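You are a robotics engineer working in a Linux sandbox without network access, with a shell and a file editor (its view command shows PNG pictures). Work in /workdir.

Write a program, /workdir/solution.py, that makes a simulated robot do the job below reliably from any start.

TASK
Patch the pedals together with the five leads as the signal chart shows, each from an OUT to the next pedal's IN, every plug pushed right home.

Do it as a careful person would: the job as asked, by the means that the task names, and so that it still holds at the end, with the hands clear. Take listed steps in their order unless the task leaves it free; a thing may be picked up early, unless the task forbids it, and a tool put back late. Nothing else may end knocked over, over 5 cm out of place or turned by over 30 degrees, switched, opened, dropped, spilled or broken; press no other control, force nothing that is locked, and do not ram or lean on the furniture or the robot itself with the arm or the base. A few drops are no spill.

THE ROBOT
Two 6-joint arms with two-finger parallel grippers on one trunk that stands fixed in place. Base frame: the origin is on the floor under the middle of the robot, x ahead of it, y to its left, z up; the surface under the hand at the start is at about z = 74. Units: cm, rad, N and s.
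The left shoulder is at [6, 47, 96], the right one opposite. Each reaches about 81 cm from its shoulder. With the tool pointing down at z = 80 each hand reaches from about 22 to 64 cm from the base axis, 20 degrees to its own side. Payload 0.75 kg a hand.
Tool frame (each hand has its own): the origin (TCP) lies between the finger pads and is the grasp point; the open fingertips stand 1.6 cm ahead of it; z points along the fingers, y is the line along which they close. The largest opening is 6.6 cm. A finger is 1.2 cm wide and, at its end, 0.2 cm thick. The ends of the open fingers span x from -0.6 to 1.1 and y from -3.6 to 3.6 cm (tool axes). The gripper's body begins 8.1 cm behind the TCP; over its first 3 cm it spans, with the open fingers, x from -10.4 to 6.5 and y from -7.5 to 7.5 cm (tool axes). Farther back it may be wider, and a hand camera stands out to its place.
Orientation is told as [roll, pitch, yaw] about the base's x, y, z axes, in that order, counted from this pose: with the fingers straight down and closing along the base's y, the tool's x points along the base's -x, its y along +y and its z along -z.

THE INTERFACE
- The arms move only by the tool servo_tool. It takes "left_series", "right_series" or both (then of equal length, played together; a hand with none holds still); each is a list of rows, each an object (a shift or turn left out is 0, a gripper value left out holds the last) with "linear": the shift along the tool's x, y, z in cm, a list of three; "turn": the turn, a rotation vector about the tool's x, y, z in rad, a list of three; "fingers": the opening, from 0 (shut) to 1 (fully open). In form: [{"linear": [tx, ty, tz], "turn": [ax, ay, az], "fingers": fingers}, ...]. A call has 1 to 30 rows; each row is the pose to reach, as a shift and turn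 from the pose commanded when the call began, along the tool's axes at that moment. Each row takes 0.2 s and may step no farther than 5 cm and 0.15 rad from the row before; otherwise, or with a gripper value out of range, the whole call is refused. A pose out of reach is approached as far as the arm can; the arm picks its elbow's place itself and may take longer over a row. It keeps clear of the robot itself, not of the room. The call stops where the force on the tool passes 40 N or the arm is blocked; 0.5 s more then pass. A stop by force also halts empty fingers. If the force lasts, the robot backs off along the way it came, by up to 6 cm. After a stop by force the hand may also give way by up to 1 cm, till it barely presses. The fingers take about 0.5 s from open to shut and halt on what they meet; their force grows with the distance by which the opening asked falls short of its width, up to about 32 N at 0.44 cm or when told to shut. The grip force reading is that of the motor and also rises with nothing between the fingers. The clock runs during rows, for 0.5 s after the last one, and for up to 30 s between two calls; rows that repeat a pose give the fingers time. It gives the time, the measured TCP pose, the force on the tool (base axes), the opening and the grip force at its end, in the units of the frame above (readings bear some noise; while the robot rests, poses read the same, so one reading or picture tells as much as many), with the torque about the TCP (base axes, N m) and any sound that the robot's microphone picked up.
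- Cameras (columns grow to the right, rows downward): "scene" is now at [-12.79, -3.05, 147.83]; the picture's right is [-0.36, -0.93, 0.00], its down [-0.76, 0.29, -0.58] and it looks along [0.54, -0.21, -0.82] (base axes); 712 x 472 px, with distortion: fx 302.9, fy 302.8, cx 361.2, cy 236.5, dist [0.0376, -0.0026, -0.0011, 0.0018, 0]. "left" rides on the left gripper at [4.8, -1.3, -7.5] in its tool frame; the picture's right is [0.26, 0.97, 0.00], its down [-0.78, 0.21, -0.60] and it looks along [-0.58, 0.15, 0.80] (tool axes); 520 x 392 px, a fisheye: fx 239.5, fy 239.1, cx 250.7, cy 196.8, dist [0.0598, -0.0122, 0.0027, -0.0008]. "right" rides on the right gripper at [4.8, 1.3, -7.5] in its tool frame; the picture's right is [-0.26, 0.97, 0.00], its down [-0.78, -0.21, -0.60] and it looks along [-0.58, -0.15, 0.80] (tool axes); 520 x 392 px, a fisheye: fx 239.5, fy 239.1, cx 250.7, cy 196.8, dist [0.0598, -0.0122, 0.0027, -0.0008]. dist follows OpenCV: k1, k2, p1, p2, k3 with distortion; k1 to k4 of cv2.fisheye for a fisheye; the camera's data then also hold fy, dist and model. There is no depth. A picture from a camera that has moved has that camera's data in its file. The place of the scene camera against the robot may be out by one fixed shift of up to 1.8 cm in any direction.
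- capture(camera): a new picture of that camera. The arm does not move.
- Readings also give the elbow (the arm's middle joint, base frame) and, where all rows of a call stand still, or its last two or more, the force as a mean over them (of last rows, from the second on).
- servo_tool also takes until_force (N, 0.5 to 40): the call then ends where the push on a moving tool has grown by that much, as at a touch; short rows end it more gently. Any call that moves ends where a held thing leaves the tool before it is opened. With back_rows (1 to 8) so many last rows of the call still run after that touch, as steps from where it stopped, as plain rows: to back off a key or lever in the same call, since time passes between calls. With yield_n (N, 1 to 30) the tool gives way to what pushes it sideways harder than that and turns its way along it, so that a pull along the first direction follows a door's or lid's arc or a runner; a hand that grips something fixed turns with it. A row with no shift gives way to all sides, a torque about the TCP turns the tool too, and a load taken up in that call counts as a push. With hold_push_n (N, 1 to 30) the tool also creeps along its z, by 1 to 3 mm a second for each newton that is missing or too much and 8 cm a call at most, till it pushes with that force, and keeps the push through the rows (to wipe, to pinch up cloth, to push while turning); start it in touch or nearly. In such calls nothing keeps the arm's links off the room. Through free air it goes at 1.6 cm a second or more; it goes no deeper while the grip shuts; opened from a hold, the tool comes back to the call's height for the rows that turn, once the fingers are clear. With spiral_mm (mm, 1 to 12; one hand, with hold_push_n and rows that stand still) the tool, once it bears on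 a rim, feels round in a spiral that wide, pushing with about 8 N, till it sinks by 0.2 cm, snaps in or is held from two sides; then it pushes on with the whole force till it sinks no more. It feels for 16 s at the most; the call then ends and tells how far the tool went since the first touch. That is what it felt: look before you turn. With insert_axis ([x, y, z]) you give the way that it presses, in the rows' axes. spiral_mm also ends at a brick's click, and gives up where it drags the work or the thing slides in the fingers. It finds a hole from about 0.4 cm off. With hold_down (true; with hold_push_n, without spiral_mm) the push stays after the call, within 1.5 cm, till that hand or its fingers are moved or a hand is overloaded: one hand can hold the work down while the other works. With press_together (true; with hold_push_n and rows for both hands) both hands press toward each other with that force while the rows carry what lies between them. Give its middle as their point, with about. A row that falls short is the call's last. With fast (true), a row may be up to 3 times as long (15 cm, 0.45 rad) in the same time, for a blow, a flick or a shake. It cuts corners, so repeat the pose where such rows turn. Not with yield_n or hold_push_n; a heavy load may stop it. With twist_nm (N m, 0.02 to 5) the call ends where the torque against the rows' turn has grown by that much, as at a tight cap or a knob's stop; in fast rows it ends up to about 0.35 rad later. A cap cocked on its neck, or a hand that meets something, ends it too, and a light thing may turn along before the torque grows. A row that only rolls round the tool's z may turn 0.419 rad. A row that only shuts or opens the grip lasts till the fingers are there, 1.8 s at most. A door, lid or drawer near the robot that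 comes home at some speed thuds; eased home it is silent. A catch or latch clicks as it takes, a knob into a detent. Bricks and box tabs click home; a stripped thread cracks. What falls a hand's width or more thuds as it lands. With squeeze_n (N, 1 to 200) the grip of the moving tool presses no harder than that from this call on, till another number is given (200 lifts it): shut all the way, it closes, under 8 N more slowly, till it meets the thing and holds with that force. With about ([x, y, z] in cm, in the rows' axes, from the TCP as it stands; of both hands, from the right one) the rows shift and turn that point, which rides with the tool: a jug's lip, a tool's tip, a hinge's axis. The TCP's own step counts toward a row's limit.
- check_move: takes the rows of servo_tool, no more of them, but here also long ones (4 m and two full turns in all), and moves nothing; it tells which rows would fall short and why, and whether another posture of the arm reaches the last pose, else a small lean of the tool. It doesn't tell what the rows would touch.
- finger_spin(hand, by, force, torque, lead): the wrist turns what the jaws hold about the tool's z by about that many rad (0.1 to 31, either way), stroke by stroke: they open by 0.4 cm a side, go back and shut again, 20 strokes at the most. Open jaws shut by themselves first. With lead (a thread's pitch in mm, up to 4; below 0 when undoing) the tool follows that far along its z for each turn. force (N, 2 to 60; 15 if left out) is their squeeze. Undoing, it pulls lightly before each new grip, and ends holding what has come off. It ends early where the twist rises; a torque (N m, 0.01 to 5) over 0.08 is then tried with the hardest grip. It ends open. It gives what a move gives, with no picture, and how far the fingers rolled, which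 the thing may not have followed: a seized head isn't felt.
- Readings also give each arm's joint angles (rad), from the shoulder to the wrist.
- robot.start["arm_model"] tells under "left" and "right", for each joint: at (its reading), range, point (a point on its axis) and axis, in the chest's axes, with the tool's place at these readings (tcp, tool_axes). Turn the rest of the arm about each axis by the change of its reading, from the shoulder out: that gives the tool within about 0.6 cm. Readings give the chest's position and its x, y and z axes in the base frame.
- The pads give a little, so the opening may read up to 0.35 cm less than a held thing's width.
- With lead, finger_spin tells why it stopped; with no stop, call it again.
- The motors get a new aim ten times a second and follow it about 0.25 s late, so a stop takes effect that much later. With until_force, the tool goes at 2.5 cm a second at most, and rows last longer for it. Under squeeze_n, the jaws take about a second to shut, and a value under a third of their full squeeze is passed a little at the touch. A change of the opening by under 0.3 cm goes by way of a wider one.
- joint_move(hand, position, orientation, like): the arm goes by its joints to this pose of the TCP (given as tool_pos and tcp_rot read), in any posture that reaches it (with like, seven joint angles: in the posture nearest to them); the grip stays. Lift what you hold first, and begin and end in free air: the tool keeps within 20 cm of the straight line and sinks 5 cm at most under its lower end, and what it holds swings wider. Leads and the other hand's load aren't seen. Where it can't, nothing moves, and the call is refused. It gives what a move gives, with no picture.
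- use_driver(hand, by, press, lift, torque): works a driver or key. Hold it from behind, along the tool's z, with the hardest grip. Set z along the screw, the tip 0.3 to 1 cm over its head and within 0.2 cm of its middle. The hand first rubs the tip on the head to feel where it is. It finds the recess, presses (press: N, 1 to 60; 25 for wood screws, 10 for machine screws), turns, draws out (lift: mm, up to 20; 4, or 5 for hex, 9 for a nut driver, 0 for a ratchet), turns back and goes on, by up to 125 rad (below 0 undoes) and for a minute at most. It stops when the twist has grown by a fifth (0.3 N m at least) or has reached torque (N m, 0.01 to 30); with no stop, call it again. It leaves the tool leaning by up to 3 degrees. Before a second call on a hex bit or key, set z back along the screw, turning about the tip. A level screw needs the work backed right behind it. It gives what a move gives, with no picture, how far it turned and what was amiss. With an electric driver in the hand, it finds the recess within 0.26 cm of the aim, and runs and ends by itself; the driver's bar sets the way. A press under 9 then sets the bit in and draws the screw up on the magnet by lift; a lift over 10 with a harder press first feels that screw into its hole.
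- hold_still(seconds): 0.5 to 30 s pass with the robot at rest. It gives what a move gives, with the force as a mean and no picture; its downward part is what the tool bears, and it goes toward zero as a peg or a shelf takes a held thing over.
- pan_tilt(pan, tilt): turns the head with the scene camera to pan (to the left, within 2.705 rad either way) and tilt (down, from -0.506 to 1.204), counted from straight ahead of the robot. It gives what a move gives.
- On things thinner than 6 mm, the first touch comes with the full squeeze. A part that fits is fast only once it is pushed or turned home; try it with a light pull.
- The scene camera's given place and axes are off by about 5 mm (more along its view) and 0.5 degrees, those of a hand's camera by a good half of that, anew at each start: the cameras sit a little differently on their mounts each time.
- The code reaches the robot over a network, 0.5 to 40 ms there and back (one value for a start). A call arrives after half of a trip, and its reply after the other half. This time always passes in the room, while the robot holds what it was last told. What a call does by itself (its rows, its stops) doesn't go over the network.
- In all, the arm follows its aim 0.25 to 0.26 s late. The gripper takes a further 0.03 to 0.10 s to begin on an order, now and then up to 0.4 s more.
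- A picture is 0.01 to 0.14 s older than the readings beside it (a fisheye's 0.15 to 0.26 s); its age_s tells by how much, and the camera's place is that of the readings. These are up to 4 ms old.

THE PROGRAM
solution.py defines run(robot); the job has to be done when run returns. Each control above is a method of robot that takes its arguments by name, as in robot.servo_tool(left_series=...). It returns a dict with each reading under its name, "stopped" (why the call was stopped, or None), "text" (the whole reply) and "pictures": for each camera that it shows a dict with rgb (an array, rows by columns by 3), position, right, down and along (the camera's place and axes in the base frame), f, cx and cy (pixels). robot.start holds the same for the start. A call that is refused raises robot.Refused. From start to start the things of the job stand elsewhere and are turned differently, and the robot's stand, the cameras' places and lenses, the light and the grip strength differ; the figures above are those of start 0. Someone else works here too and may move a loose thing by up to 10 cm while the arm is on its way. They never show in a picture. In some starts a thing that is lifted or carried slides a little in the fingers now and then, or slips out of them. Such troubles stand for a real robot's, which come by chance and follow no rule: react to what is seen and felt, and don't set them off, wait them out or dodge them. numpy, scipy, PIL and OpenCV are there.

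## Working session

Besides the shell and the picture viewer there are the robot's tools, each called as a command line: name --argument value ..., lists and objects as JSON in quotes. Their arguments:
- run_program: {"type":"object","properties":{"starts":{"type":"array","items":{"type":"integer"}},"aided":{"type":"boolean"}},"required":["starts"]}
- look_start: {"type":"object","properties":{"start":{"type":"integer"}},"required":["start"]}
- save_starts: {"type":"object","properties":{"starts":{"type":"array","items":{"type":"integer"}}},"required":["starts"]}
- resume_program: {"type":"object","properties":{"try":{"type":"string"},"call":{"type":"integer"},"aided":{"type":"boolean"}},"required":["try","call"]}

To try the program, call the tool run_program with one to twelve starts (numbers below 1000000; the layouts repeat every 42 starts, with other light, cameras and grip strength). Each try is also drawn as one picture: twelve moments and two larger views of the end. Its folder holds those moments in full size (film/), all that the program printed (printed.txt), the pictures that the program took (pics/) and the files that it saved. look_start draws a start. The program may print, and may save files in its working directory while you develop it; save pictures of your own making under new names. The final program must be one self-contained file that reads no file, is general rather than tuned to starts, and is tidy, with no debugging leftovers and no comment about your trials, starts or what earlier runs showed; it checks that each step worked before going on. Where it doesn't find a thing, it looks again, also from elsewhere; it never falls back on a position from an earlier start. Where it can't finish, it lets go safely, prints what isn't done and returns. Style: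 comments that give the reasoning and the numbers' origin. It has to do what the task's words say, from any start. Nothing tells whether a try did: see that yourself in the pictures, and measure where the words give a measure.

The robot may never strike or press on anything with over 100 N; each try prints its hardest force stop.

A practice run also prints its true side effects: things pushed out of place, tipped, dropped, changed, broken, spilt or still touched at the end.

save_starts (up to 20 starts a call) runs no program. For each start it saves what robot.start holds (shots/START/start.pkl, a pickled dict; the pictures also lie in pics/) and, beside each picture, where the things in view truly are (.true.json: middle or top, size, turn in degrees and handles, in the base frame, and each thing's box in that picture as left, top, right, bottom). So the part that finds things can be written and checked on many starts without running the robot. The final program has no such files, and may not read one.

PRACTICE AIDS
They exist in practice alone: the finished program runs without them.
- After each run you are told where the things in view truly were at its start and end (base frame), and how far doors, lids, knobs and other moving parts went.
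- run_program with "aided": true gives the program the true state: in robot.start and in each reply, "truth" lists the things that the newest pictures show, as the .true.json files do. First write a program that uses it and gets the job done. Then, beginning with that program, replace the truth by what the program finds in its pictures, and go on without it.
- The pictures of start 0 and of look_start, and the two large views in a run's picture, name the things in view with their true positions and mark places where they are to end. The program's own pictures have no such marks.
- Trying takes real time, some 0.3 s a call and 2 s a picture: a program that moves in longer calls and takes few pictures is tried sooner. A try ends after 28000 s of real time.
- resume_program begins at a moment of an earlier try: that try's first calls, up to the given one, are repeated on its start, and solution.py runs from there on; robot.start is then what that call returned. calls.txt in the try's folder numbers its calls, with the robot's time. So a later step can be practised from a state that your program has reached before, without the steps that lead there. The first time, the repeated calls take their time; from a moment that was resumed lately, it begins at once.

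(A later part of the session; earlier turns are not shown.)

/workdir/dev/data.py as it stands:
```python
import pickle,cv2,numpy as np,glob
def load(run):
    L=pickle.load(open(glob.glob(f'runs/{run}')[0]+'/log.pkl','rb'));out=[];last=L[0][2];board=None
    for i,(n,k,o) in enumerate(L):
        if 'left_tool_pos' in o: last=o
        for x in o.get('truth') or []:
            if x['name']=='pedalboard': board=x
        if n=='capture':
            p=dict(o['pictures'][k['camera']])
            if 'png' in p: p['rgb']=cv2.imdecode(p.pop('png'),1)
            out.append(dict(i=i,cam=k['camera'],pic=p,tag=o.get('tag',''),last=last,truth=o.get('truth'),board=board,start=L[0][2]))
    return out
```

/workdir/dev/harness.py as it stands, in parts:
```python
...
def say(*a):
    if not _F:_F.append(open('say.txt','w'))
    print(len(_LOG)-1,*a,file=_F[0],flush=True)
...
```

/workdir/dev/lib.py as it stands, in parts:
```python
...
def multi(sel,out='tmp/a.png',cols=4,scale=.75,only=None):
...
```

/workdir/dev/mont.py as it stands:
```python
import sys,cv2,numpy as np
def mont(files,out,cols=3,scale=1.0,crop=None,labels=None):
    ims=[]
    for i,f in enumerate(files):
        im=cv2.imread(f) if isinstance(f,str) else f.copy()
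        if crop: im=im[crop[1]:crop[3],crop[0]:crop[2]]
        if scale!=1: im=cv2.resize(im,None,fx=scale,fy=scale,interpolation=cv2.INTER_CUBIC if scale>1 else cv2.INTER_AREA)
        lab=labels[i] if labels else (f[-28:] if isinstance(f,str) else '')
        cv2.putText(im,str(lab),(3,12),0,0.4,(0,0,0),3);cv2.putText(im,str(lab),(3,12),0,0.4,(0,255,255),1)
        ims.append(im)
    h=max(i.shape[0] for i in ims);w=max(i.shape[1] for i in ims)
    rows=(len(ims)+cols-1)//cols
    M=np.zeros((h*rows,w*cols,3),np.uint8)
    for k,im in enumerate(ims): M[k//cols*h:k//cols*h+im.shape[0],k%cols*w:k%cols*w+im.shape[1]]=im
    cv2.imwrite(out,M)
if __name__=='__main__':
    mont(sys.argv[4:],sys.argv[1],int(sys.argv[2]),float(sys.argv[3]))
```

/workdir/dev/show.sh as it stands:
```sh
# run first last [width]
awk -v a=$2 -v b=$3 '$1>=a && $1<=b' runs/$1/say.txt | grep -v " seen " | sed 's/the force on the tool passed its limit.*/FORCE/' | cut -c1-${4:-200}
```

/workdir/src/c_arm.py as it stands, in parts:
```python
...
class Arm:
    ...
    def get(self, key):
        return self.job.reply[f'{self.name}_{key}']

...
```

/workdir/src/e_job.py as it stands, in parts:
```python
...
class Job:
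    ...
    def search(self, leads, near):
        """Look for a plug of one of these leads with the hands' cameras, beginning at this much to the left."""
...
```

View /workdir/tmp/a.png

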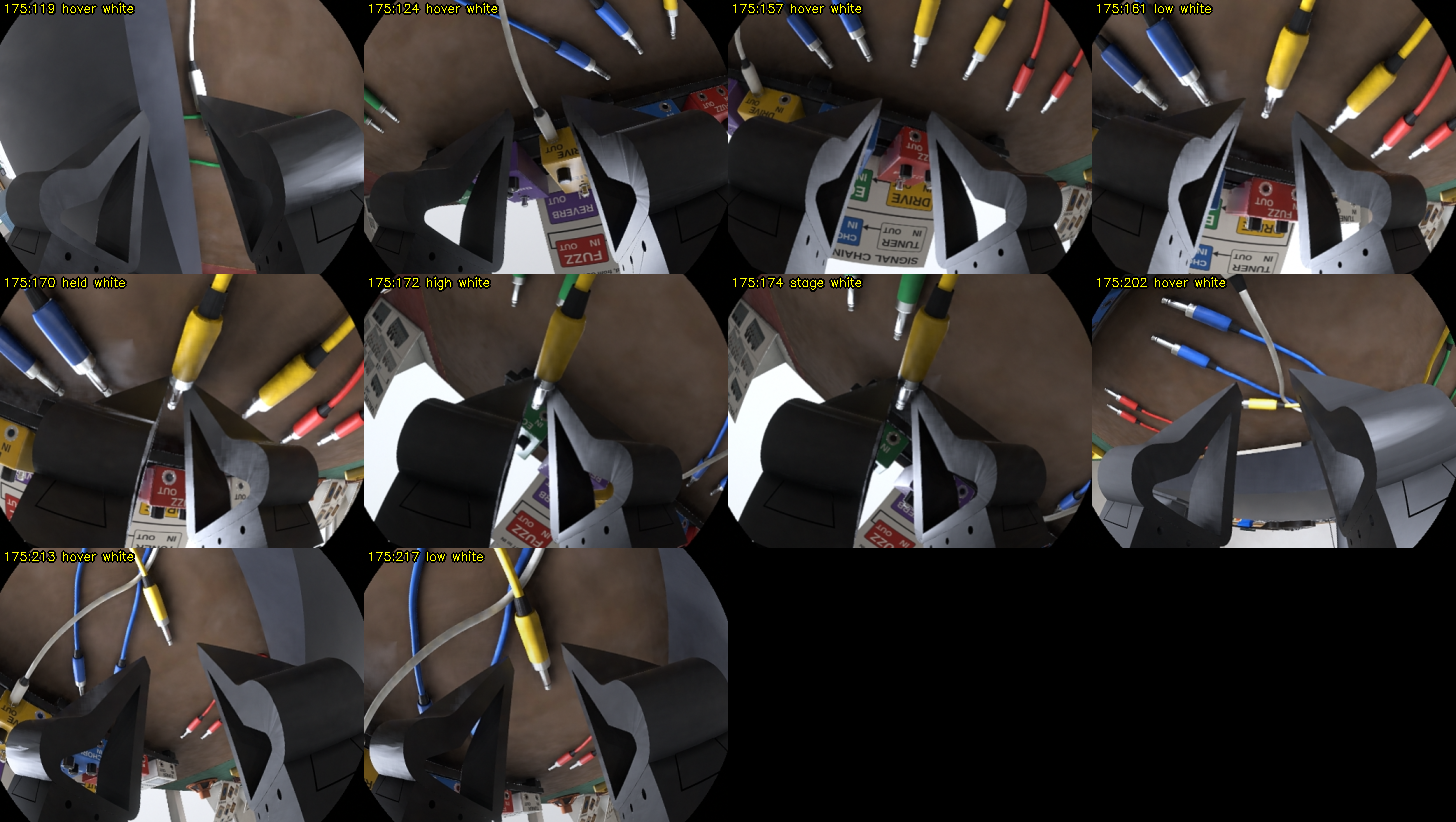

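```bash
cd /workdir && awk '$1>=388 && $1<=470' runs/022_start162/say.txt | sed 's/the force on the tool passed its limit.*/FORCE/; s/ dq .* F / F /' | grep -v " seen " | cut -c1-150 | head -120; python3 -c "
exec(open('dev/lib.py').read())
multi([('022_start162',range(405,470))],cols=4,scale=.7)"
```

```text
388   rings [0, 1] [2, 3] moved [-0.07 -0.05  0.    0.  ]
388   seat 2 [ 0.18 -0.04  0.    0.  ] 0.65 TRUE d 3.03 l 0.05 v 0.00 yaw 1 tilt 90
388 RESULT yellow 2
389 left to [ 33.  44. 100.] err [-0.01  0.21 -0.25] rot [0.7 0.3 0.1] F [ 3. -1. -6.] 
390 board 0.95 [0.01 0.   0.   0.  ] [(49.0, -10.2, 78.5, -1.0, 0)]
390 plan 0.9 red 0 4  snag [0]
390 choose [(9.3, 'left', array([ -3.,   0., -30.]))]
391 left to [24.1 13.6 83.1] err [ 0.01 -0.04  0.28] rot [-0.3 -0.1  0.1] F [ 2. -0.  5.] 
392   hover [25.16 13.8  74.65  0.29] 0.86
394 left to [24.2 13.5 77.3] err [-0.11  0.01  0.11] rot [-0.1 -0.1 -0.2] F [ 0. -2.  5.] 
396   low [25.26 13.87 74.65  0.29] 0.81 grip -1.5 2.5 0.0
397 left to [24.3 13.6 77.1] err [-0.02  0.04  0.08] rot [-0.2  0.1 -0. ] F [-5.  7.  4.] 
398 left to [24.3 13.6 76.6] err [-0.   -0.13  0.09] rot [0.1 0.1 0.1] F [-5.  9.  3.] 
399 left to [24.3 13.6 76.2] err [-0.02 -0.07  0.04] rot [0.3 0.3 0. ] F [ 2. -2.  6.] 
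400 left to [24.3 13.6 75.9] err [-0.05 -0.03  0.13] rot [0.2 0.1 0.1] F [ 2. -2.  5.] 
401 left to [24.3 13.6 75.6] err [-0.04 -0.01  0.28] rot [0.2 0.1 0.1] F [ 0.  0. 12.] 
402   touch 0.32 usual 0.24
404   held 1.16 [-0.08  0.04 -0.    0.  ] 0.75 [(24.5, 18.4, 74.6, 20.0, 90), (26.2, 13.5, 74.7, 17.0, 90)]
405 left to [33.6 -3.5 84.2] err [-0.16  0.07 -0.27] rot [0.7 0.4 0.1] F [-11.  12.   2.] 
406   in hand -0.03 nod -0.01 score 0.71 
406   rings [4] [5] moved [-0.01 -0.23  0.    0.  ]
407 left to [34.1 -3.7 79.7] err [-0.03  0.01 -0.19] rot [0.3 0.1 0.2] F [-11.  13.   4.] 
408   in hand 0.00 nod -0.01 score 0.78 
408   rings [4] [5] moved [ 0.01  0.11  0.   -0.  ]
409 left to [35.6 -2.8 79.7] err [-0.07 -0.04  0.06] rot [0.2 0.2 0.2] F [-11.  12.   3.] 
410 left to [36.5 -2.8 79.7] err [-0.07  0.02 -0.14] rot [ 0.2 -0.  -0.2] F [-10.  13.   3.] 
411 left to [37.1 -2.8 79.7] err [ 0.08  0.05 -0.05] rot [-0.   0.   0.1] F [-10.  12.   2.] 
411   aim 0 0 [-0.42  0.06 -0.05] TRUE d -0.42 l 0.13 v -0.10 yaw 0 tilt 90
412   push 0 depth -0.04 off [ 0.05 -0.07] rot [-0.1  0.1  0.1] [-13.  14.   3.] TRUE d -0.12 l 0.13 v -0.04 yaw 0 tilt 89
413   push 0 depth 0.21 off [ 0.07 -0.08] rot [-0.1  0.2  0.1] [-13.  13.   4.] TRUE d 0.18 l 0.14 v -0.04 yaw 0 tilt 89
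414   push 0 depth 0.40 off [-0.01 -0.02] rot [-0.2  0.2 -0.1] [-13.  15.   3.] TRUE d 0.39 l 0.04 v 0.06 yaw 0 tilt 89
415   push 0 depth 0.69 off [-0.01  0.04] rot [-0.3  0.2 -0.1] [-12.  13.   3.] TRUE d 0.69 l 0.05 v 0.06 yaw 0 tilt 89
416   push 0 depth 1.06 off [-0.02  0.03] rot [-0.3  0.2 -0.2] [-15.  15.   4.] TRUE d 0.99 l 0.05 v 0.06 yaw 0 tilt 89
417   push 0 depth 1.36 off [-0.11 -0.03] rot [ 0.3  0.3 -0.1] [-17.  18.   4.] TRUE d 1.29 l -0.04 v 0.00 yaw 0 tilt 90
418   push 0 depth 1.58 off [-0.1 -0. ] rot [ 0.3  0.5 -0.1] [-17.  15.   4.] TRUE d 1.59 l -0.04 v 0.00 yaw 0 tilt 90
419   push 0 depth 1.78 off [-0.1  -0.02] rot [ 0.3  0.5 -0.1] [-16.  15.   4.] TRUE d 1.69 l -0.04 v 0.00 yaw 0 tilt 90
420   push 0 depth 1.83 off [-0.16 -0.09] rot [ 0.5  0.7 -0.3] [-13.  12.   7.] TRUE d 1.79 l -0.03 v -0.06 yaw 0 tilt 91
421   push 2 depth 1.88 off [-0.18 -0.16] rot [ 0.1  0.6 -0.4] [-1. -5.  6.] TRUE d 1.79 l -0.13 v -0.16 yaw 0 tilt 91
422   push 4 depth 1.90 off [-0.19 -0.17] rot [ 0.2  0.5 -0.3] [-10.   3.   5.] TRUE d 1.89 l -0.13 v -0.22 yaw 0 tilt 92
423   push 6 depth 1.92 off [-0.2  -0.17] rot [ 0.2  0.5 -0.1] [-19.  11.   4.] TRUE d 1.89 l -0.13 v -0.22 yaw 0 tilt 92
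424   push 8 depth 1.94 off [-0.2  -0.17] rot [ 0.2  0.6 -0. ] [-17.   7.   7.] TRUE d 1.89 l -0.07 v -0.22 yaw 1 tilt 92
425   push 10 depth 1.98 off [-0.22 -0.17] rot [0.1 0.6 0.4] [-25.  12.   4.] TRUE d 1.89 l -0.07 v -0.16 yaw 1 tilt 91
426      | stopped in row 4 (left hand): FORCE
426   push 12 depth 2.06 off [-0.2  -0.13] rot [0.2 0.7 0.5] [-4.  4.  2.] TRUE d 1.89 l -0.07 v -0.16 yaw 1 tilt 91
427   push 14 depth 2.62 off [-0.17 -0.07] rot [ 0.3 -0.6  0.7] [-29.  16.   0.] TRUE d 1.98 l -0.04 v 0.00 yaw 2 tilt 90
428      | stopped in row 3 (left hand): FORCE
428   push 14 depth 3.35 off [0.05 0.12] rot [ 0.1 -1.5  0.8] [ 3. -1.  2.] TRUE d 2.37 l 0.18 v 0.22 yaw 2 tilt 88
429      | stopped in row 4 (left hand): FORCE
429   push 14 depth 4.24 off [0.34 0.07] rot [ 0.1 -1.9  0.7] [11. -8. -1.] TRUE d 2.34 l 0.04 v 0.16 yaw 2 tilt 89
432 left to [38.9 -2.9 86.5] err [-0.26 -0.43  1.67] rot [-0.6 -0.7 -0. ] F [ 11. -14.  -4.] 
434 left to [36.4 -2.9 87.5] err [-0.12 -0.1   0.16] rot [ 0.1 -0.5 -0.2] F [  7. -10.  -5.] 
435   rings [] [4, 5, 6, 7] moved [ 1.27  0.46  0.   -0.01]
435   rings [] [4, 5, 6, 7] moved [ 0.26 -0.13  0.   -0.01]
435   seat 4 [-0.2  -0.09 -0.07  0.  ] 0.59 TRUE d 2.34 l -0.02 v 0.00 yaw 1 tilt 90
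435 NOT HOME red 4 2.8000000000000003
436 left to [41.6 -2.7 79.3] err [ 0.03 -0.24  1.86] rot [-0.9 -0.6  0.1] F [-3.  6. 14.] 
437 TROUBLE the fingers shut to 0.0 cm on the red plug
438 left to [ 33.  44. 100.] err [-0.19 -0.24 -0.19] rot [-1.   0.8 -0.3] F [11. -3.  0.] 
439 board 0.93 [ 1.52  0.28  0.   -0.04] [(50.5, -10.2, 78.5, -4.0, 0)]
439 plan 0.8 red 0 4  snag [0]
439 choose [(5.3, 'left', array([ 11.,   9., -30.]))]
440 left to [25.3 13.1 83.5] err [ 0.2  -0.62  0.26] rot [-0.8 -1.  -0.5] F [ 1. -2.  5.] 
441   hover [25.01 14.55 74.65  1.49] 0.81
443 left to [25.1 13.2 77.7] err [-0.27 -0.18  0.19] rot [ 0.1 -0.2 -0.2] F [ 0. -2.  5.] 
445   low [25.01 14.67 74.65  1.5 ] 0.81 grip -1.5 2.5 0.0
446 left to [25.1 13.4 77.4] err [0.06 0.13 0.08] rot [-0.1 -0.1  0. ] F [ 0. -2.  4.] 
447 left to [25.1 13.4 76.9] err [-0.02 -0.12  0.05] rot [-0.3  0.   0.1] F [-5.  8.  3.] 
448 left to [25.1 13.4 76.6] err [ 0.02 -0.01  0.12] rot [ 0.1  0.1 -0.1] F [-6.  9.  4.] 
449 left to [25.1 13.4 76.3] err [ 0.07 -0.05  0.09] rot [-0.3 -0.3 -0.2] F [ 1. -2.  4.] 
450 left to [25.1 13.4 76. ] err [ 0.02 -0.05  0.27] rot [-0.1 -0.  -0.1] F [-6. 13.  8.] 
451   touch 0.34 usual 0.24
453   held 1.23 [-0.03  0.06  0.    0.  ] 0.8 [(26.1, 14.1, 74.7, 86.0, 90), (43.8, -3.3, 78.6, -4.0, 91)]
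455 left to [35.1 -2.6 84.6] err [ 0.34  0.25 -0.13] rot [ 0.6 -0.3  0.3] F [-5.  7.  3.] 
456   in hand 0.03 nod 0.00 score 0.58 
456   rings [] [6, 7] moved [ 0.16 -0.27  0.   -0.  ]
457 left to [35.8 -2.9 80.1] err [-0.63 -0.05 -0.23] rot [ 0.1  0.1 -0.4] F [-11.  11.   4.] 
458   in hand 0.00 nod -0.01 score 0.63 
458   rings [9] [] moved [ 0.14 -0.62  0.    0.  ]
458   rings [] [8] moved [ 0.03 -0.12  0.    0.  ]
458   TARGET RING NOT SEEN
459 left to [37.5 -2.9 80.1] err [-1.2  -0.28 -0.63] rot [ 0.7  1.  -0.8] F [-18.  12.   2.] 
460 left to [38.4 -3.  80.1] err [-1.65 -0.34 -0.73] rot [ 1.1  1.  -1.1] F [-18.   8.   2.] 
461 left to [39.  -3.  80.1] err [-2.   -0.67 -0.76] rot [ 0.6  1.5 -1. ] F [-26.  16.   0.] 
461   aim 0 0 [-2.5  -0.86 -0.8 ] TRUE d 2.34 l -0.02 v 0.22 yaw 1 tilt 88
462   push 0 depth -2.66 off [-0.27 -1.39] rot [ 0.7  1.  -0.4] [  5. -18.  -7.] TRUE d 2.43 l -0.10 v -0.06 yaw -2 tilt 91
463   push 2 depth -2.58 off [-0.24 -1.39] rot [ 0.8  0.7 -0.1] [ -0. -10.  -7.] TRUE d 2.43 l -0.10 v -0.06 yaw -2 tilt 91
464   push 4 depth -2.50 off [-0.31 -1.31] rot [ 0.6  0.4 -0. ] [ -2. -12.  -6.] TRUE d 2.43 l -0.10 v 0.00 yaw -2 tilt 90
465 RIM
466 left to [36.  -3.7 80.1] err [0.91 0.04 0.87] rot [-1.1 -1.2  0.8] F [-10.  12.   3.] 
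467   in hand 0.00 nod 0.01 score 0.58 
467   TARGET RING NOT SEEN
468 left to [37.5 -2.9 80.3] err [ 0.53 -0.11  0.55] rot [-0.5 -0.8  0.5] F [-10.  13.   3.] 
469 left to [38.4 -3.  80.3] err [ 0.34 -0.11  0.47] rot [-0.4 -0.2  0.1] F [-7.  7.  5.] 
470 left to [39.  -3.  80.3] err [-0.19 -0.15  0.36] rot [-0.5 -0.2  0. ] F [-12.  12.   4.] 
470   aim 0 0.25 [-0.68 -0.17  0.62] TRUE d 2.44 l -0.08 v -0.06 yaw 0 tilt 91
```

View /workdir/tmp/a.png

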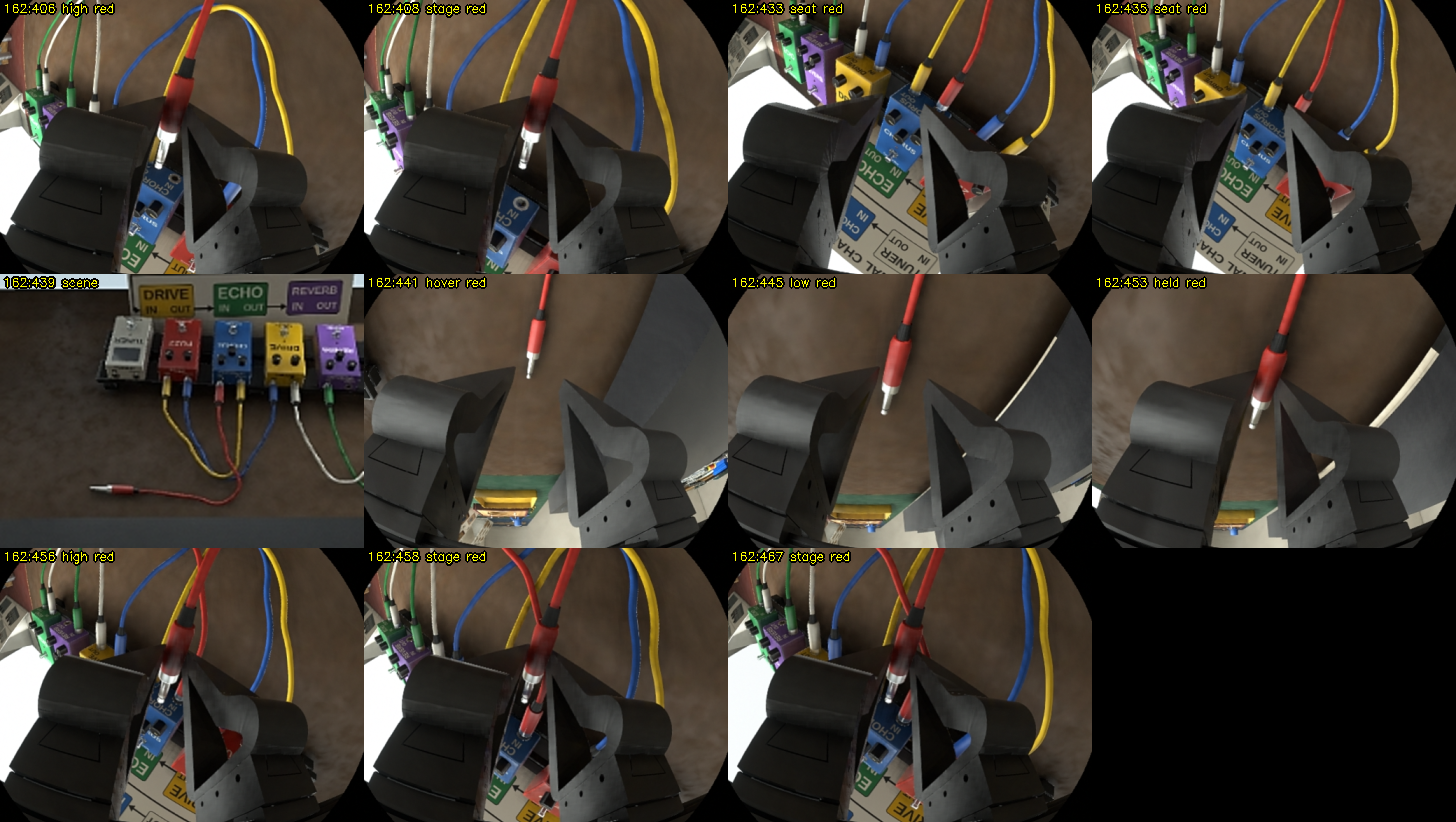

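```bash
cd /workdir && python3 - <<'EOF'
import pickle
L=pickle.load(open('/workdir/runs/022_start162/log.pkl','rb'))
for i in range(424,438): 
    o=L[i][2];print(i,L[i][0],[l[:230] for l in o['text'].split('\n') if not l.startswith(('left_','right_','chest','head','time'))],o.get('left_opening'),o.get('left_tool_pos'))
EOF
awk '$1>=50 && $1<=86' runs/022_start134/say.txt | sed 's/the force on the tool passed its limit.*/FORCE/; s/ dq .* F / F /' | grep -v " seen " | cut -c1-150
```

```text
424 servo_tool ["left joints allow a turn about the tool's z of: [3.491, -2.618]", 'stops so far: 1, the hardest at 41 N'] 1.16 [40.41, -3.36, 79.2]
425 servo_tool ["left joints allow a turn about the tool's z of: [3.491, -2.618]", 'stops so far: 1, the hardest at 41 N'] 1.16 [40.44, -3.38, 79.2]
426 servo_tool ["left joints allow a turn about the tool's z of: [3.491, -2.618]", 'stops so far: 2, the hardest at 41 N', 'stopped in row 4 (left hand): the force on the tool passed its limit at 40 N (the readings are from after the stop); the commanded pose is now the measured one'] 1.16 [40.52, -3.36, 79.24]
427 servo_tool ["left joints allow a turn about the tool's z of: [3.491, -2.618]", 'stops so far: 2, the hardest at 41 N'] 1.17 [41.06, -3.35, 79.3]
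428 servo_tool ["left joints allow a turn about the tool's z of: [3.491, -2.618]", 'stops so far: 3, the hardest at 41 N', 'stopped in row 3 (left hand): the force on the tool passed its limit at 40 N (the readings are from after the stop); the commanded pose is now the measured one'] 1.16 [41.78, -3.15, 79.49]
429 servo_tool ["left joints allow a turn about the tool's z of: [3.491, -2.618]", 'stops so far: 4, the hardest at 41 N', 'stopped in row 4 (left hand): the force on the tool passed its limit at 40 N (the readings are from after the stop); the commanded pose is now the measured one'] 1.16 [42.67, -2.88, 79.44]
430 servo_tool ["left joints allow a turn about the tool's z of: [3.491, -2.618]", 'stops so far: 4, the hardest at 41 N'] 1.16 [42.66, -2.86, 79.42]
431 servo_tool ["left joints allow a turn about the tool's z of: [3.491, -2.618]", 'stops so far: 4, the hardest at 41 N'] 2.58 [42.49, -2.98, 79.67]
432 servo_tool ["left joints allow a turn about the tool's z of: [4.014, -2.094]", 'stops so far: 4, the hardest at 41 N'] 2.58 [39.55, -3.69, 87.91]
433 capture ['taken'] None None
434 servo_tool ["left joints allow a turn about the tool's z of: [4.014, -2.094]", 'stops so far: 4, the hardest at 41 N'] 2.58 [37.21, -3.3, 87.41]
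435 capture ['taken'] None None
436 servo_tool ["left joints allow a turn about the tool's z of: [3.491, -2.618]", 'stops so far: 4, the hardest at 41 N'] 2.61 [42.52, -3.23, 80.83]
437 servo_tool ["left joints allow a turn about the tool's z of: [3.491, -2.618]", 'stops so far: 4, the hardest at 41 N'] 0.0 [42.77, -3.1, 80.27]
50 left to [49.5 15.1 79.9] err [ 0.08  0.02 -0.01] rot [-0.3 -0.1 -0.1] F [-12.  10.   2.] 
51 left to [50.1 15.1 79.9] err [-0.03 -0.06  0.06] rot [ 0.1  0.1 -0.2] F [-12.  10.   2.] 
51   aim 0 0 [-0.54 -0.07  0.06] TRUE d -0.59 l -0.04 v 0.10 yaw 0 tilt 90
52   push 0 depth -0.10 off [-0.06  0.08] rot [-0.  -0.  -0.3] [-12.  10.   1.] TRUE d -0.19 l -0.05 v 0.10 yaw 0 tilt 90
53   push 0 depth 0.35 off [-0.04 -0.06] rot [ 0.   0.2 -0.2] [-13.  11.   3.] TRUE d 0.31 l -0.07 v -0.10 yaw 0 tilt 90
54   push 0 depth 0.70 off [ 0.   -0.03] rot [ 0.2  0.4 -0.1] [-12.  10.   5.] TRUE d 0.61 l 0.02 v 0.00 yaw 0 tilt 90
55   push 0 depth 1.18 off [ 0.02 -0.01] rot [-0.2  0.3  0.2] [-16.  12.   3.] TRUE d 1.11 l -0.00 v 0.00 yaw 0 tilt 90
56   push 0 depth 1.55 off [ 0.02 -0.02] rot [-0.2  0.3  0.1] [-16.  14.   4.] TRUE d 1.41 l -0.01 v 0.00 yaw 0 tilt 90
57   push 0 depth 1.88 off [0. 0.] rot [-0.2  0.4  0.2] [-19.  13.   6.] TRUE d 1.81 l -0.02 v 0.00 yaw 0 tilt 90
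58   push 0 depth 1.97 off [-0.02  0.01] rot [-0.1  0.7  0.5] [-22.  15.   6.] TRUE d 1.91 l 0.03 v 0.00 yaw 1 tilt 90
59   push 2 depth 2.00 off [-0.01  0.01] rot [0.  0.7 0.3] [-21.  12.   4.] TRUE d 1.91 l -0.03 v 0.00 yaw 0 tilt 90
60   push 4 depth 2.07 off [-0.03  0.02] rot [-0.   0.8  0.5] [-28.  16.   5.] TRUE d 1.91 l 0.03 v 0.00 yaw 1 tilt 90
61   push 6 depth 2.26 off [ 0.   -0.01] rot [0.  0.4 0.3] [-17.   6.   5.] TRUE d 2.11 l 0.03 v 0.00 yaw 1 tilt 90
62   push 6 depth 2.30 off [ 0.02 -0.02] rot [0.  0.3 0.3] [-21.   8.   4.] TRUE d 2.21 l 0.02 v 0.00 yaw 1 tilt 90
63   push 8 depth 2.62 off [ 0.01 -0.02] rot [0.  0.3 0.1] [-24.  13.   1.] TRUE d 2.52 l 0.05 v 0.00 yaw 0 tilt 90
64      | heard: snap
64   push 8 depth 3.72 off [0.23 0.34] rot [-0.2 -0.5  0.1] [-12.   6.   2.] TRUE d 2.92 l -0.02 v 0.00 yaw -1 tilt 90
67 left to [52.1 15.2 86.8] err [ 0.01  0.17 -0.14] rot [0.  0.2 0. ] F [10. -8. -6.] 
68   rings [2, 4, 5] [3] moved [-0.18  0.05  0.   -0.  ]
68   seat 3 [ 0.1  -0.03 -0.04  0.  ] 0.76 TRUE d 2.92 l -0.02 v 0.00 yaw -1 tilt 90
68 NOT HOME blue 3 3.1
69 left to [53.  15.3 79.8] err [ 0.2  -0.17  0.32] rot [-0.1 -0.5  0.3] F [ 2. -0.  5.] 
71   held 1.17 [ 0.03 -0.04  0.    0.  ] 0.76 [(53.1, 16.1, 78.6, 3.0, 91), (43.2, 3.4, 74.7, -53.0, 90)]
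72   push 0 depth 3.14 off [-0.11  0.03] rot [0.  0.6 0.1] [-22.  14.   5.] TRUE d 2.92 l 0.04 v 0.00 yaw 0 tilt 90
73   push 2 depth 3.17 off [-0.14  0.04] rot [-0.   0.8  0.4] [-8. -1.  9.] TRUE d 3.02 l 0.09 v 0.00 yaw 1 tilt 90
74   push 4 depth 3.19 off [-0.14  0.03] rot [-0.   0.8  0.4] [-19.   8.   7.] TRUE d 3.02 l 0.09 v 0.00 yaw 1 tilt 90
75   push 6 depth 3.19 off [-0.13  0.01] rot [-0.   0.7  0.4] [-13.   1.   8.] TRUE d 3.02 l 0.09 v -0.06 yaw 1 tilt 91
76   push 8 depth 3.20 off [-0.13  0.01] rot [-0.   0.7  0.4] [-26.  10.   8.] TRUE d 3.02 l 0.09 v -0.06 yaw 1 tilt 91
77   push 10 depth 3.21 off [-0.13 -0.01] rot [-0.   0.7  0.4] [-17.  -0.   9.] TRUE d 3.02 l 0.09 v -0.06 yaw 1 tilt 91
78   push 12 depth 3.22 off [-0.12 -0.02] rot [-0.   0.8  0.2] [-28.   6.   8.] TRUE d 3.02 l 0.09 v -0.06 yaw 1 tilt 91
79      | stopped in row 3 (left hand): FORCE
79   push 14 depth 3.23 off [-0.12 -0.01] rot [-0.   0.9  0.3] [ 1. -1.  2.] TRUE d 3.02 l 0.09 v -0.06 yaw 1 tilt 91
80   push 16 depth 4.65 off [0.33 0.35] rot [-0.6 -1.2 -0.3] [-18.   5.  -5.] TRUE d 3.00 l 0.06 v 0.32 yaw 1 tilt 88
83 left to [51.9 15.3 86.8] err [0.06 0.03 0.74] rot [-0.6 -0.6 -0.3] F [ 14. -12.  -4.] 
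84   rings [2, 4, 5] [] moved [ 1.03  0.34  0.   -0.02]
84   rings [0, 1, 2, 4, 5] [3] moved [-0.01  0.01  0.   -0.01]
84   seat 3 [ 0.1  -0.06 -0.03  0.  ] 0.74 TRUE d 3.00 l 0.00 v 0.00 yaw 0 tilt 90
84 RESULT blue 3
85 left to [ 33.  44. 100.] err [-0.05 -0.03 -0.14] rot [-0.9 -0.5 -0.3] F [12. -1.  1.] 
86 board 0.92 [ 0.88  0.4   0.   -0.04] [(61.1, 4.5, 78.5, 0.0, 0)]
86 choose [(4.0, 'left', array([ 25.,   0., -20.]))]
```

```bash
cd /workdir && cat > dev/t_stop.py <<'EOF'
import glob,re,sys,numpy as np
np.set_printoptions(linewidth=200,suppress=True,precision=2)
N=[]
for run in sorted(sum((glob.glob(f'/workdir/runs/{r}_*') for r in sys.argv[1:]),[])):
    st=[];pushed=0
    for l in open(run+'/say.txt'):
        if 'stopped in row' in l: st.append(int(l.split()[0]))
        if ' push ' in l: pushed=int(l.split()[0]);last=l
        m=re.search(r'(\w+) to \[(.*?)\] err \[(.*?)\] rot \[(.*?)\]',l)
        if m and pushed:
            e=np.r_[np.array(m[3].split(),float),np.array(m[4].split(),float)]
            if st: print(run[-12:],pushed,[s-pushed for s in st],m[1],e,'|',m[2])
            else: N.append(e)
            st=[];pushed=0
N=np.array(N);print(len(N),N.mean(0),N.std(0))
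EOF
python3 dev/t_stop.py 021 022; python3 - <<'EOF'
import pickle
L=pickle.load(open('/workdir/runs/022_start134/log.pkl','rb'))
print([L[i][2].get('left_opening') for i in range(60,67)])
EOF
```

```text
021_start134 66 [-4] right [ 0.17  0.12  1.13  0.6  -1.2  -0.4 ] | 52.8 -3.3 86.7
021_start134 374 [0] left [-0.05 -0.14  1.24 -0.6  -1.3  -0.2 ] | 52.6  1.  86.7
021_start141 331 [-2, 0] right [ 0.26  0.24  1.13  0.9  -1.1  -0.5 ] | 49.   2.7 86.5
021_start144 108 [0] left [ 0.13 -0.24  1.27 -1.5  -0.9   0.  ] | 48.8 -0.5 86.7
021_start145 111 [0] left [ 0.36 -0.05  1.19 -0.7  -1.    0.1 ] | 48.4 -2.8 86.5
021_start145 200 [0] right [ 0.18  0.21  0.83  0.6  -0.8   0.2 ] | 48.3 -7.2 86.7
021_start145 412 [-2, 0] left [ 0.2 -0.1 -0.2 -0.6 -0.4  0.3] | 48.1  6.3 86.7
021_start162 75 [-26, -26] right [-0.13 -0.05 -0.3  -0.4   0.6  -0.1 ] |  38.6 -21.7  86.8
021_start162 441 [-2, -1, 0] left [-0.51 -0.72  1.32 -0.5  -0.3  -0.  ] | 39.  -3.  86.5
021_start165 114 [0] left [ 0.26 -0.05  0.76 -1.   -0.9   0.2 ] | 47.4  7.9 86.8
021_start165 431 [-3, -1] right [ 0.31  0.2   1.08  0.9  -1.   -0.4 ] | 47.6 -7.5 86.7
/021_start43 411 [-2, 0] left [ 0.29 -0.16  1.09 -1.6  -0.8   0.5 ] | 40.4  8.5 86.8
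/021_start73 73 [-3, -2, 0] right [ 0.28  0.1   1.24  0.7  -1.4  -0.3 ] | 47.2  4.7 86.5
/021_start88 216 [-1] left [ 0.28 -0.06  0.86 -0.8  -0.8  -0.1 ] | 40.6  2.1 86.8
022_start134 80 [-1] left [ 0.06  0.03  0.74 -0.6  -0.6  -0.3 ] | 51.9 15.3 86.8
022_start134 123 [-4, -1, 0] left [-0.27 -0.02 -0.37 -0.    0.9  -0.3 ] | 53.4  1.2 86.7
022_start134 168 [-6, -5, -4, -1, 0] right [ 0.44  0.11  0.93  0.6  -1.2  -0.8 ] | 53.5 -3.  86.7
022_start134 488 [-4, -1, 0] left [ 0.13  0.08  0.1   0.3  -0.8   0.7 ] | 53.9  6.9 86.7
022_start162 69 [-25, -25] right [-0.13 -0.09 -0.41 -0.4   0.4  -0.3 ] |  38.4 -21.8  86.8
022_start162 429 [-3, -1, 0] left [-0.26 -0.43  1.67 -0.6  -0.7  -0.  ] | 38.9 -2.9 86.5
022_start170 141 [0] right [ 0.26  0.06  0.98  1.1  -1.3  -0.3 ] | 48.8 -7.1 86.8
022_start174 118 [-3, -1, 0] left [-0.12 -0.17  0.96 -0.9  -0.7   0.4 ] | 47.1  8.7 86.8
022_start174 343 [-1, 0] left [-0.04 -0.11 -0.25  0.1   0.1  -0.2 ] | 49.2  4.8 86.7
022_start174 387 [-4, -3, -1] left [-0.06  0.24 -0.12 -0.1   0.4   0.5 ] | 48.8 13.5 86.8
022_start175 106 [-51, -50] left [-0.07  0.1  -0.04  0.3  -0.1   0.1 ] | 38.7  3.  86.8
022_start178 217 [-4] left [-0.08 -0.19  1.15 -0.8  -0.9   0.  ] | 47.8 -0.  86.7
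022_start179 150 [-41, -40] left [ 0.15  0.12  0.01 -0.2  -0.4   0.1 ] | 42.6 -2.8 86.7
022_start185 392 [-48, -45] left [ 0.2   0.24  0.14 -0.1  -0.    0.5 ] | 43.1  2.7 86.8
022_start188 137 [-4] left [-0.09 -0.32  1.35 -1.1  -0.8  -0.1 ] | 47.3 -1.1 86.7
022_start201 353 [-3, -1, 0] left [ 0.29 -0.07  0.73 -1.1  -0.6   0.3 ] | 39.4  7.9 86.8
022_start201 502 [-83, -82, -65, -64, -47, -46] left [ 0.    0.26 -0.33  0.5   0.5   0.4 ] | 39.7  2.5 86.8
/022_start67 81 [-1, 0] left [ 0.22 -0.14  0.76 -0.9  -0.6   0.4 ] | 43.1  5.9 86.8
/022_start67 475 [-1] right [ 0.39  0.09  1.36  0.9  -1.5  -0.  ] | 44.4 -7.4 86.8
212 [ 0.07 -0.   -0.03 -0.01 -0.04  0.  ] [0.19 0.14 0.19 0.28 0.3  0.27]
[1.16, 1.16, 1.16, 1.16, 1.55, 1.15, 2.47]
```

```bash
cd /workdir && awk '$1>=312 && $1<=332 || $1>=478 && $1<=516' runs/022_start67/say.txt | sed 's/the force on the tool passed its limit.*/FORCE/; s/ dq .* F / F /' | cut -c1-140; grep -h "plan\|RESULT" runs/022_start67/say.txt | cut -c1-100 | head -24; python3 -c "
exec(open('dev/lib.py').read())
multi([('022_start67',[28,*range(312,330),*range(478,505)])],cols=4,scale=.7)"
```

```text
312 right to [ 43.7 -25.5  86.8] err [-0.08 -0.2  -0.15] rot [-0.3  0.3 -0.3] F [ 9.  5. -6.] 
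313   rings [9, 10] [8, 11] moved [-0.08  0.06  0.    0.  ]
313   seat 11 [ 0.    0.01 -0.01  0.  ] 0.77 TRUE d 2.83 l 0.02 v -0.06 yaw 0 tilt 91
313 RESULT green 11
314 right to [ 33. -44. 100.] err [-0.05 -0.06 -0.02] rot [ 0.  0. -0.] F [ 3.  1. -7.] 
315 board 0.94 [-0.01  0.01  0.    0.  ] [(54.7, -1.9, 78.5, 2.0, 0)]
316 right to [40.2 -5.1 88.9] err [ 0.   -0.36 -0.16] rot [-1.  -0.2  0.1] F [-17. -15.  -2.] 
317   seen yellow [43.68  6.69 74.65  0.11] 0.6
317 SEARCH [-8.  0.  0.] ['yellow']
318 right to [ 33. -44. 100.] err [0.37 0.14 0.12] rot [ 0.6 -0.2  0.1] F [14.  2.  1.] 
318 plan 5.3 yellow 0 10 HOIST snag [0]
318 choose [(3.0, 'right', array([25.,  9.,  0.]))]
319 right to [42.   6.3 83.6] err [-0.13  0.04  0.29] rot [ 0.5 -0.3 -0. ] F [3. 4. 6.] 
320   hover [43.63  6.72 74.65  0.11] 0.71
322 right to [42.   6.3 77.8] err [-0.1   0.56  1.14] rot [ 1.  -0.8  0.4] F [ 2.  4. 10.] 
324   low [43.76  6.64 74.65  0.1 ] 0.66 grip -1.2 2.5 0.0
325 right to [42.4  6.3 77.6] err [-0.88  1.68  1.57] rot [ 2.1 -0.7  1.3] F [-8.  3. 14.] 
326 right to [42.4  6.3 77.1] err [-0.85  1.72  1.94] rot [ 2.2 -1.   1.3] F [-2. 19. 21.] 
327   touch 3.13 usual 0.13
328 TROUBLE something kept the fingers from the yellow plug
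329 right to [ 33. -44. 100.] err [ 0.02 -0.43 -0.5 ] rot [ 0.4  1.1 -0.9] F [ 5.  1. -5.] 
330 board 0.94 [-0.01  0.01  0.    0.  ] [(54.7, -1.9, 78.5, 2.0, 0)]
331 right to [40.2 -5.1 88.9] err [-0.24 -0.17 -1.03] rot [-1.2  0.6  0.2] F [-18. -16.  -2.] 
332   seen white [43.36 -8.95 74.65  2.53] 0.61
332 SEARCH [-8.  0.  0.] ['white']
478 right to [44.4 -7.4 86.8] err [0.39 0.09 1.36] rot [ 0.9 -1.5 -0. ] F [10.  8. -5.] 
479   rings [] [6, 7] moved [ 0.23 -0.16  0.    0.  ]
479   seat 7 [0.25 0.05 0.02 0.  ] 0.82 TRUE d 3.03 l -0.06 v 0.06 yaw 0 tilt 89
479 RESULT white 7
480 right to [ 33. -44. 100.] err [ 0.11 -0.05 -0.18] rot [ 0.9 -0.1 -0.2] F [ 5.  1. -3.] 
481 board 0.93 [ 1.17 -0.29  0.    0.04] [(55.9, -2.0, 78.5, 4.0, 0)]
481   seen yellow [43.46  6.53 74.65  0.11] 0.84
481 plan 8.1 yellow 0 2 HOIST snag [0]
481 choose [(1.0, 'left', array([25.,  0., -0.]))]
482 left to [41.9  6.4 83.4] err [ 0.1  -0.4   0.76] rot [ 0.  -1.1  0.1] F [ 3. -5.  6.] 
483   hover [43.68  6.71 74.65  0.1 ] 0.8
485 left to [42.1  6.6 77.6] err [ 0.02 -0.31  0.66] rot [-0.3 -0.8 -0.2] F [-2. -0.  8.] 
487   low [43.76  6.66 74.65  0.11] 0.75 grip -1.5 2.5 0.0
488 left to [42.2  6.5 77.4] err [0.07 0.27 0.5 ] rot [ 0.5 -0.2  0.2] F [-19.  26.  15.] 
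489 left to [42.2  6.5 76.9] err [0.15 0.18 0.84] rot [ 0.2 -0.2  0.2] F [-19.  25.  19.] 
490   touch 1.99 usual 0.14
491 TROUBLE something kept the fingers from the yellow plug
492 left to [ 33.  44. 100.] err [-0.06 -0.16 -0.62] rot [-1.2  0.2  0.1] F [14. -4.  1.] 
493 board 0.93 [ 1.17 -0.29  0.    0.04] [(55.9, -2.0, 78.5, 4.0, 0)]
493   seen yellow [43.48  6.53 74.65  0.14] 0.84
493 plan 10.1 yellow 0 2 HOIST snag [0]
493 choose [(1.4, 'left', array([25.,  0., -0.]))]
494 left to [41.9  6.3 83.4] err [ 0.03 -0.53  0.58] rot [-0.2 -1.1  0. ] F [ 2. -2.  4.] 
495   hover [43.68  6.73 74.65  0.13] 0.78
497 left to [42.1  6.5 77.6] err [ 0.16 -0.35  0.77] rot [-0.4 -0.5 -0.3] F [-0. -2. 10.] 
499   low [43.76  6.63 74.65  0.11] 0.74 grip -1.9 2.5 0.0
500 left to [41.8  6.4 77.4] err [0.55 0.35 0.48] rot [ 0.2 -0.5  0.4] F [ 1. -1. 16.] 
501 left to [41.8  6.4 76.9] err [0.57 0.3  0.99] rot [ 0.1 -0.8  0.6] F [-3.  6. 19.] 
502   touch 2.17 usual 0.14
503 TROUBLE something kept the fingers from the yellow plug
504 left to [ 33.  44. 100.] err [-0.34 -0.11 -0.79] rot [-1.   1.1 -0.2] F [ 6. -2. -3.] 
505 board 0.93 [ 1.24 -0.29  0.    0.04] [(55.9, -2.0, 78.5, 4.0, 0)]
505   seen yellow [42.97 11.96 74.65  0.07] 0.56
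505 plan 4.6 yellow 0 2 HOIST snag [0]
505 choose [(0.5, 'left', array([25.,  0., -0.]))]
506 left to [41.4 11.8 83.4] err [ 0.11 -0.9   0.62] rot [-0.5 -1.  -0.4] F [ 1. -2.  5.] 
507   hover [43.14 12.13 74.65  0.1 ] 0.75
509 left to [41.6 12.  77.6] err [-0.   -0.27  0.65] rot [-0.3 -0.9 -0.3] F [-2.  2.  9.] 
511   low [43.22 12.08 74.65  0.08] 0.74 grip -1.5 2.5 0.0
512 left to [41.6 11.9 77.4] err [0.07 0.4  0.51] rot [ 0.7 -0.1  0.4] F [-17.  20.  17.] 
513 left to [41.6 11.9 76.9] err [0.23 0.17 0.77] rot [ 0.1 -0.7  0.3] F [-16.  18.  21.] 
514   touch 1.89 usual 0.14
515 TROUBLE something kept the fingers from the yellow plug
516 left to [ 33.  44. 100.] err [ 0.04 -0.05 -0.34] rot [-1.1  0.  -0. ] F [ 8. -2. -3.] 
34 plan 1.7 red 1 4 HOIST snag [0, 0, 0, 0, 0]
85 RESULT red 4
127 RESULT red 1
132 plan 1.3 blue 0 3 HOIST snag [0, 0, 0]
180 RESULT blue 3
227 RESULT blue 6
229 plan 0.7 green 0 8  snag [0]
268 RESULT green 8
313 RESULT green 11
318 plan 5.3 yellow 0 10 HOIST snag [0]
333 plan 1.1 white 0 10 HOIST snag [0]
361 plan 3.0 white 0 10 HOIST snag [0]
433 RESULT white 10
479 RESULT white 7
481 plan 8.1 yellow 0 2 HOIST snag [0]
493 plan 10.1 yellow 0 2 HOIST snag [0]
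505 plan 4.6 yellow 0 2 HOIST snag [0]
517 plan 6.5 yellow 0 2 HOIST snag [0]
529 plan 8.5 yellow 0 2 HOIST snag [0]
542 plan 5.5 yellow 1 2 HOIST snag [0]
548 plan 10.5 yellow 0 2 HOIST snag [0]
560 plan 12.5 yellow 0 2 HOIST snag [0]
572 plan 14.5 yellow 0 2 HOIST snag [0]
584 plan 16.5 yellow 0 2 HOIST snag [0]
```

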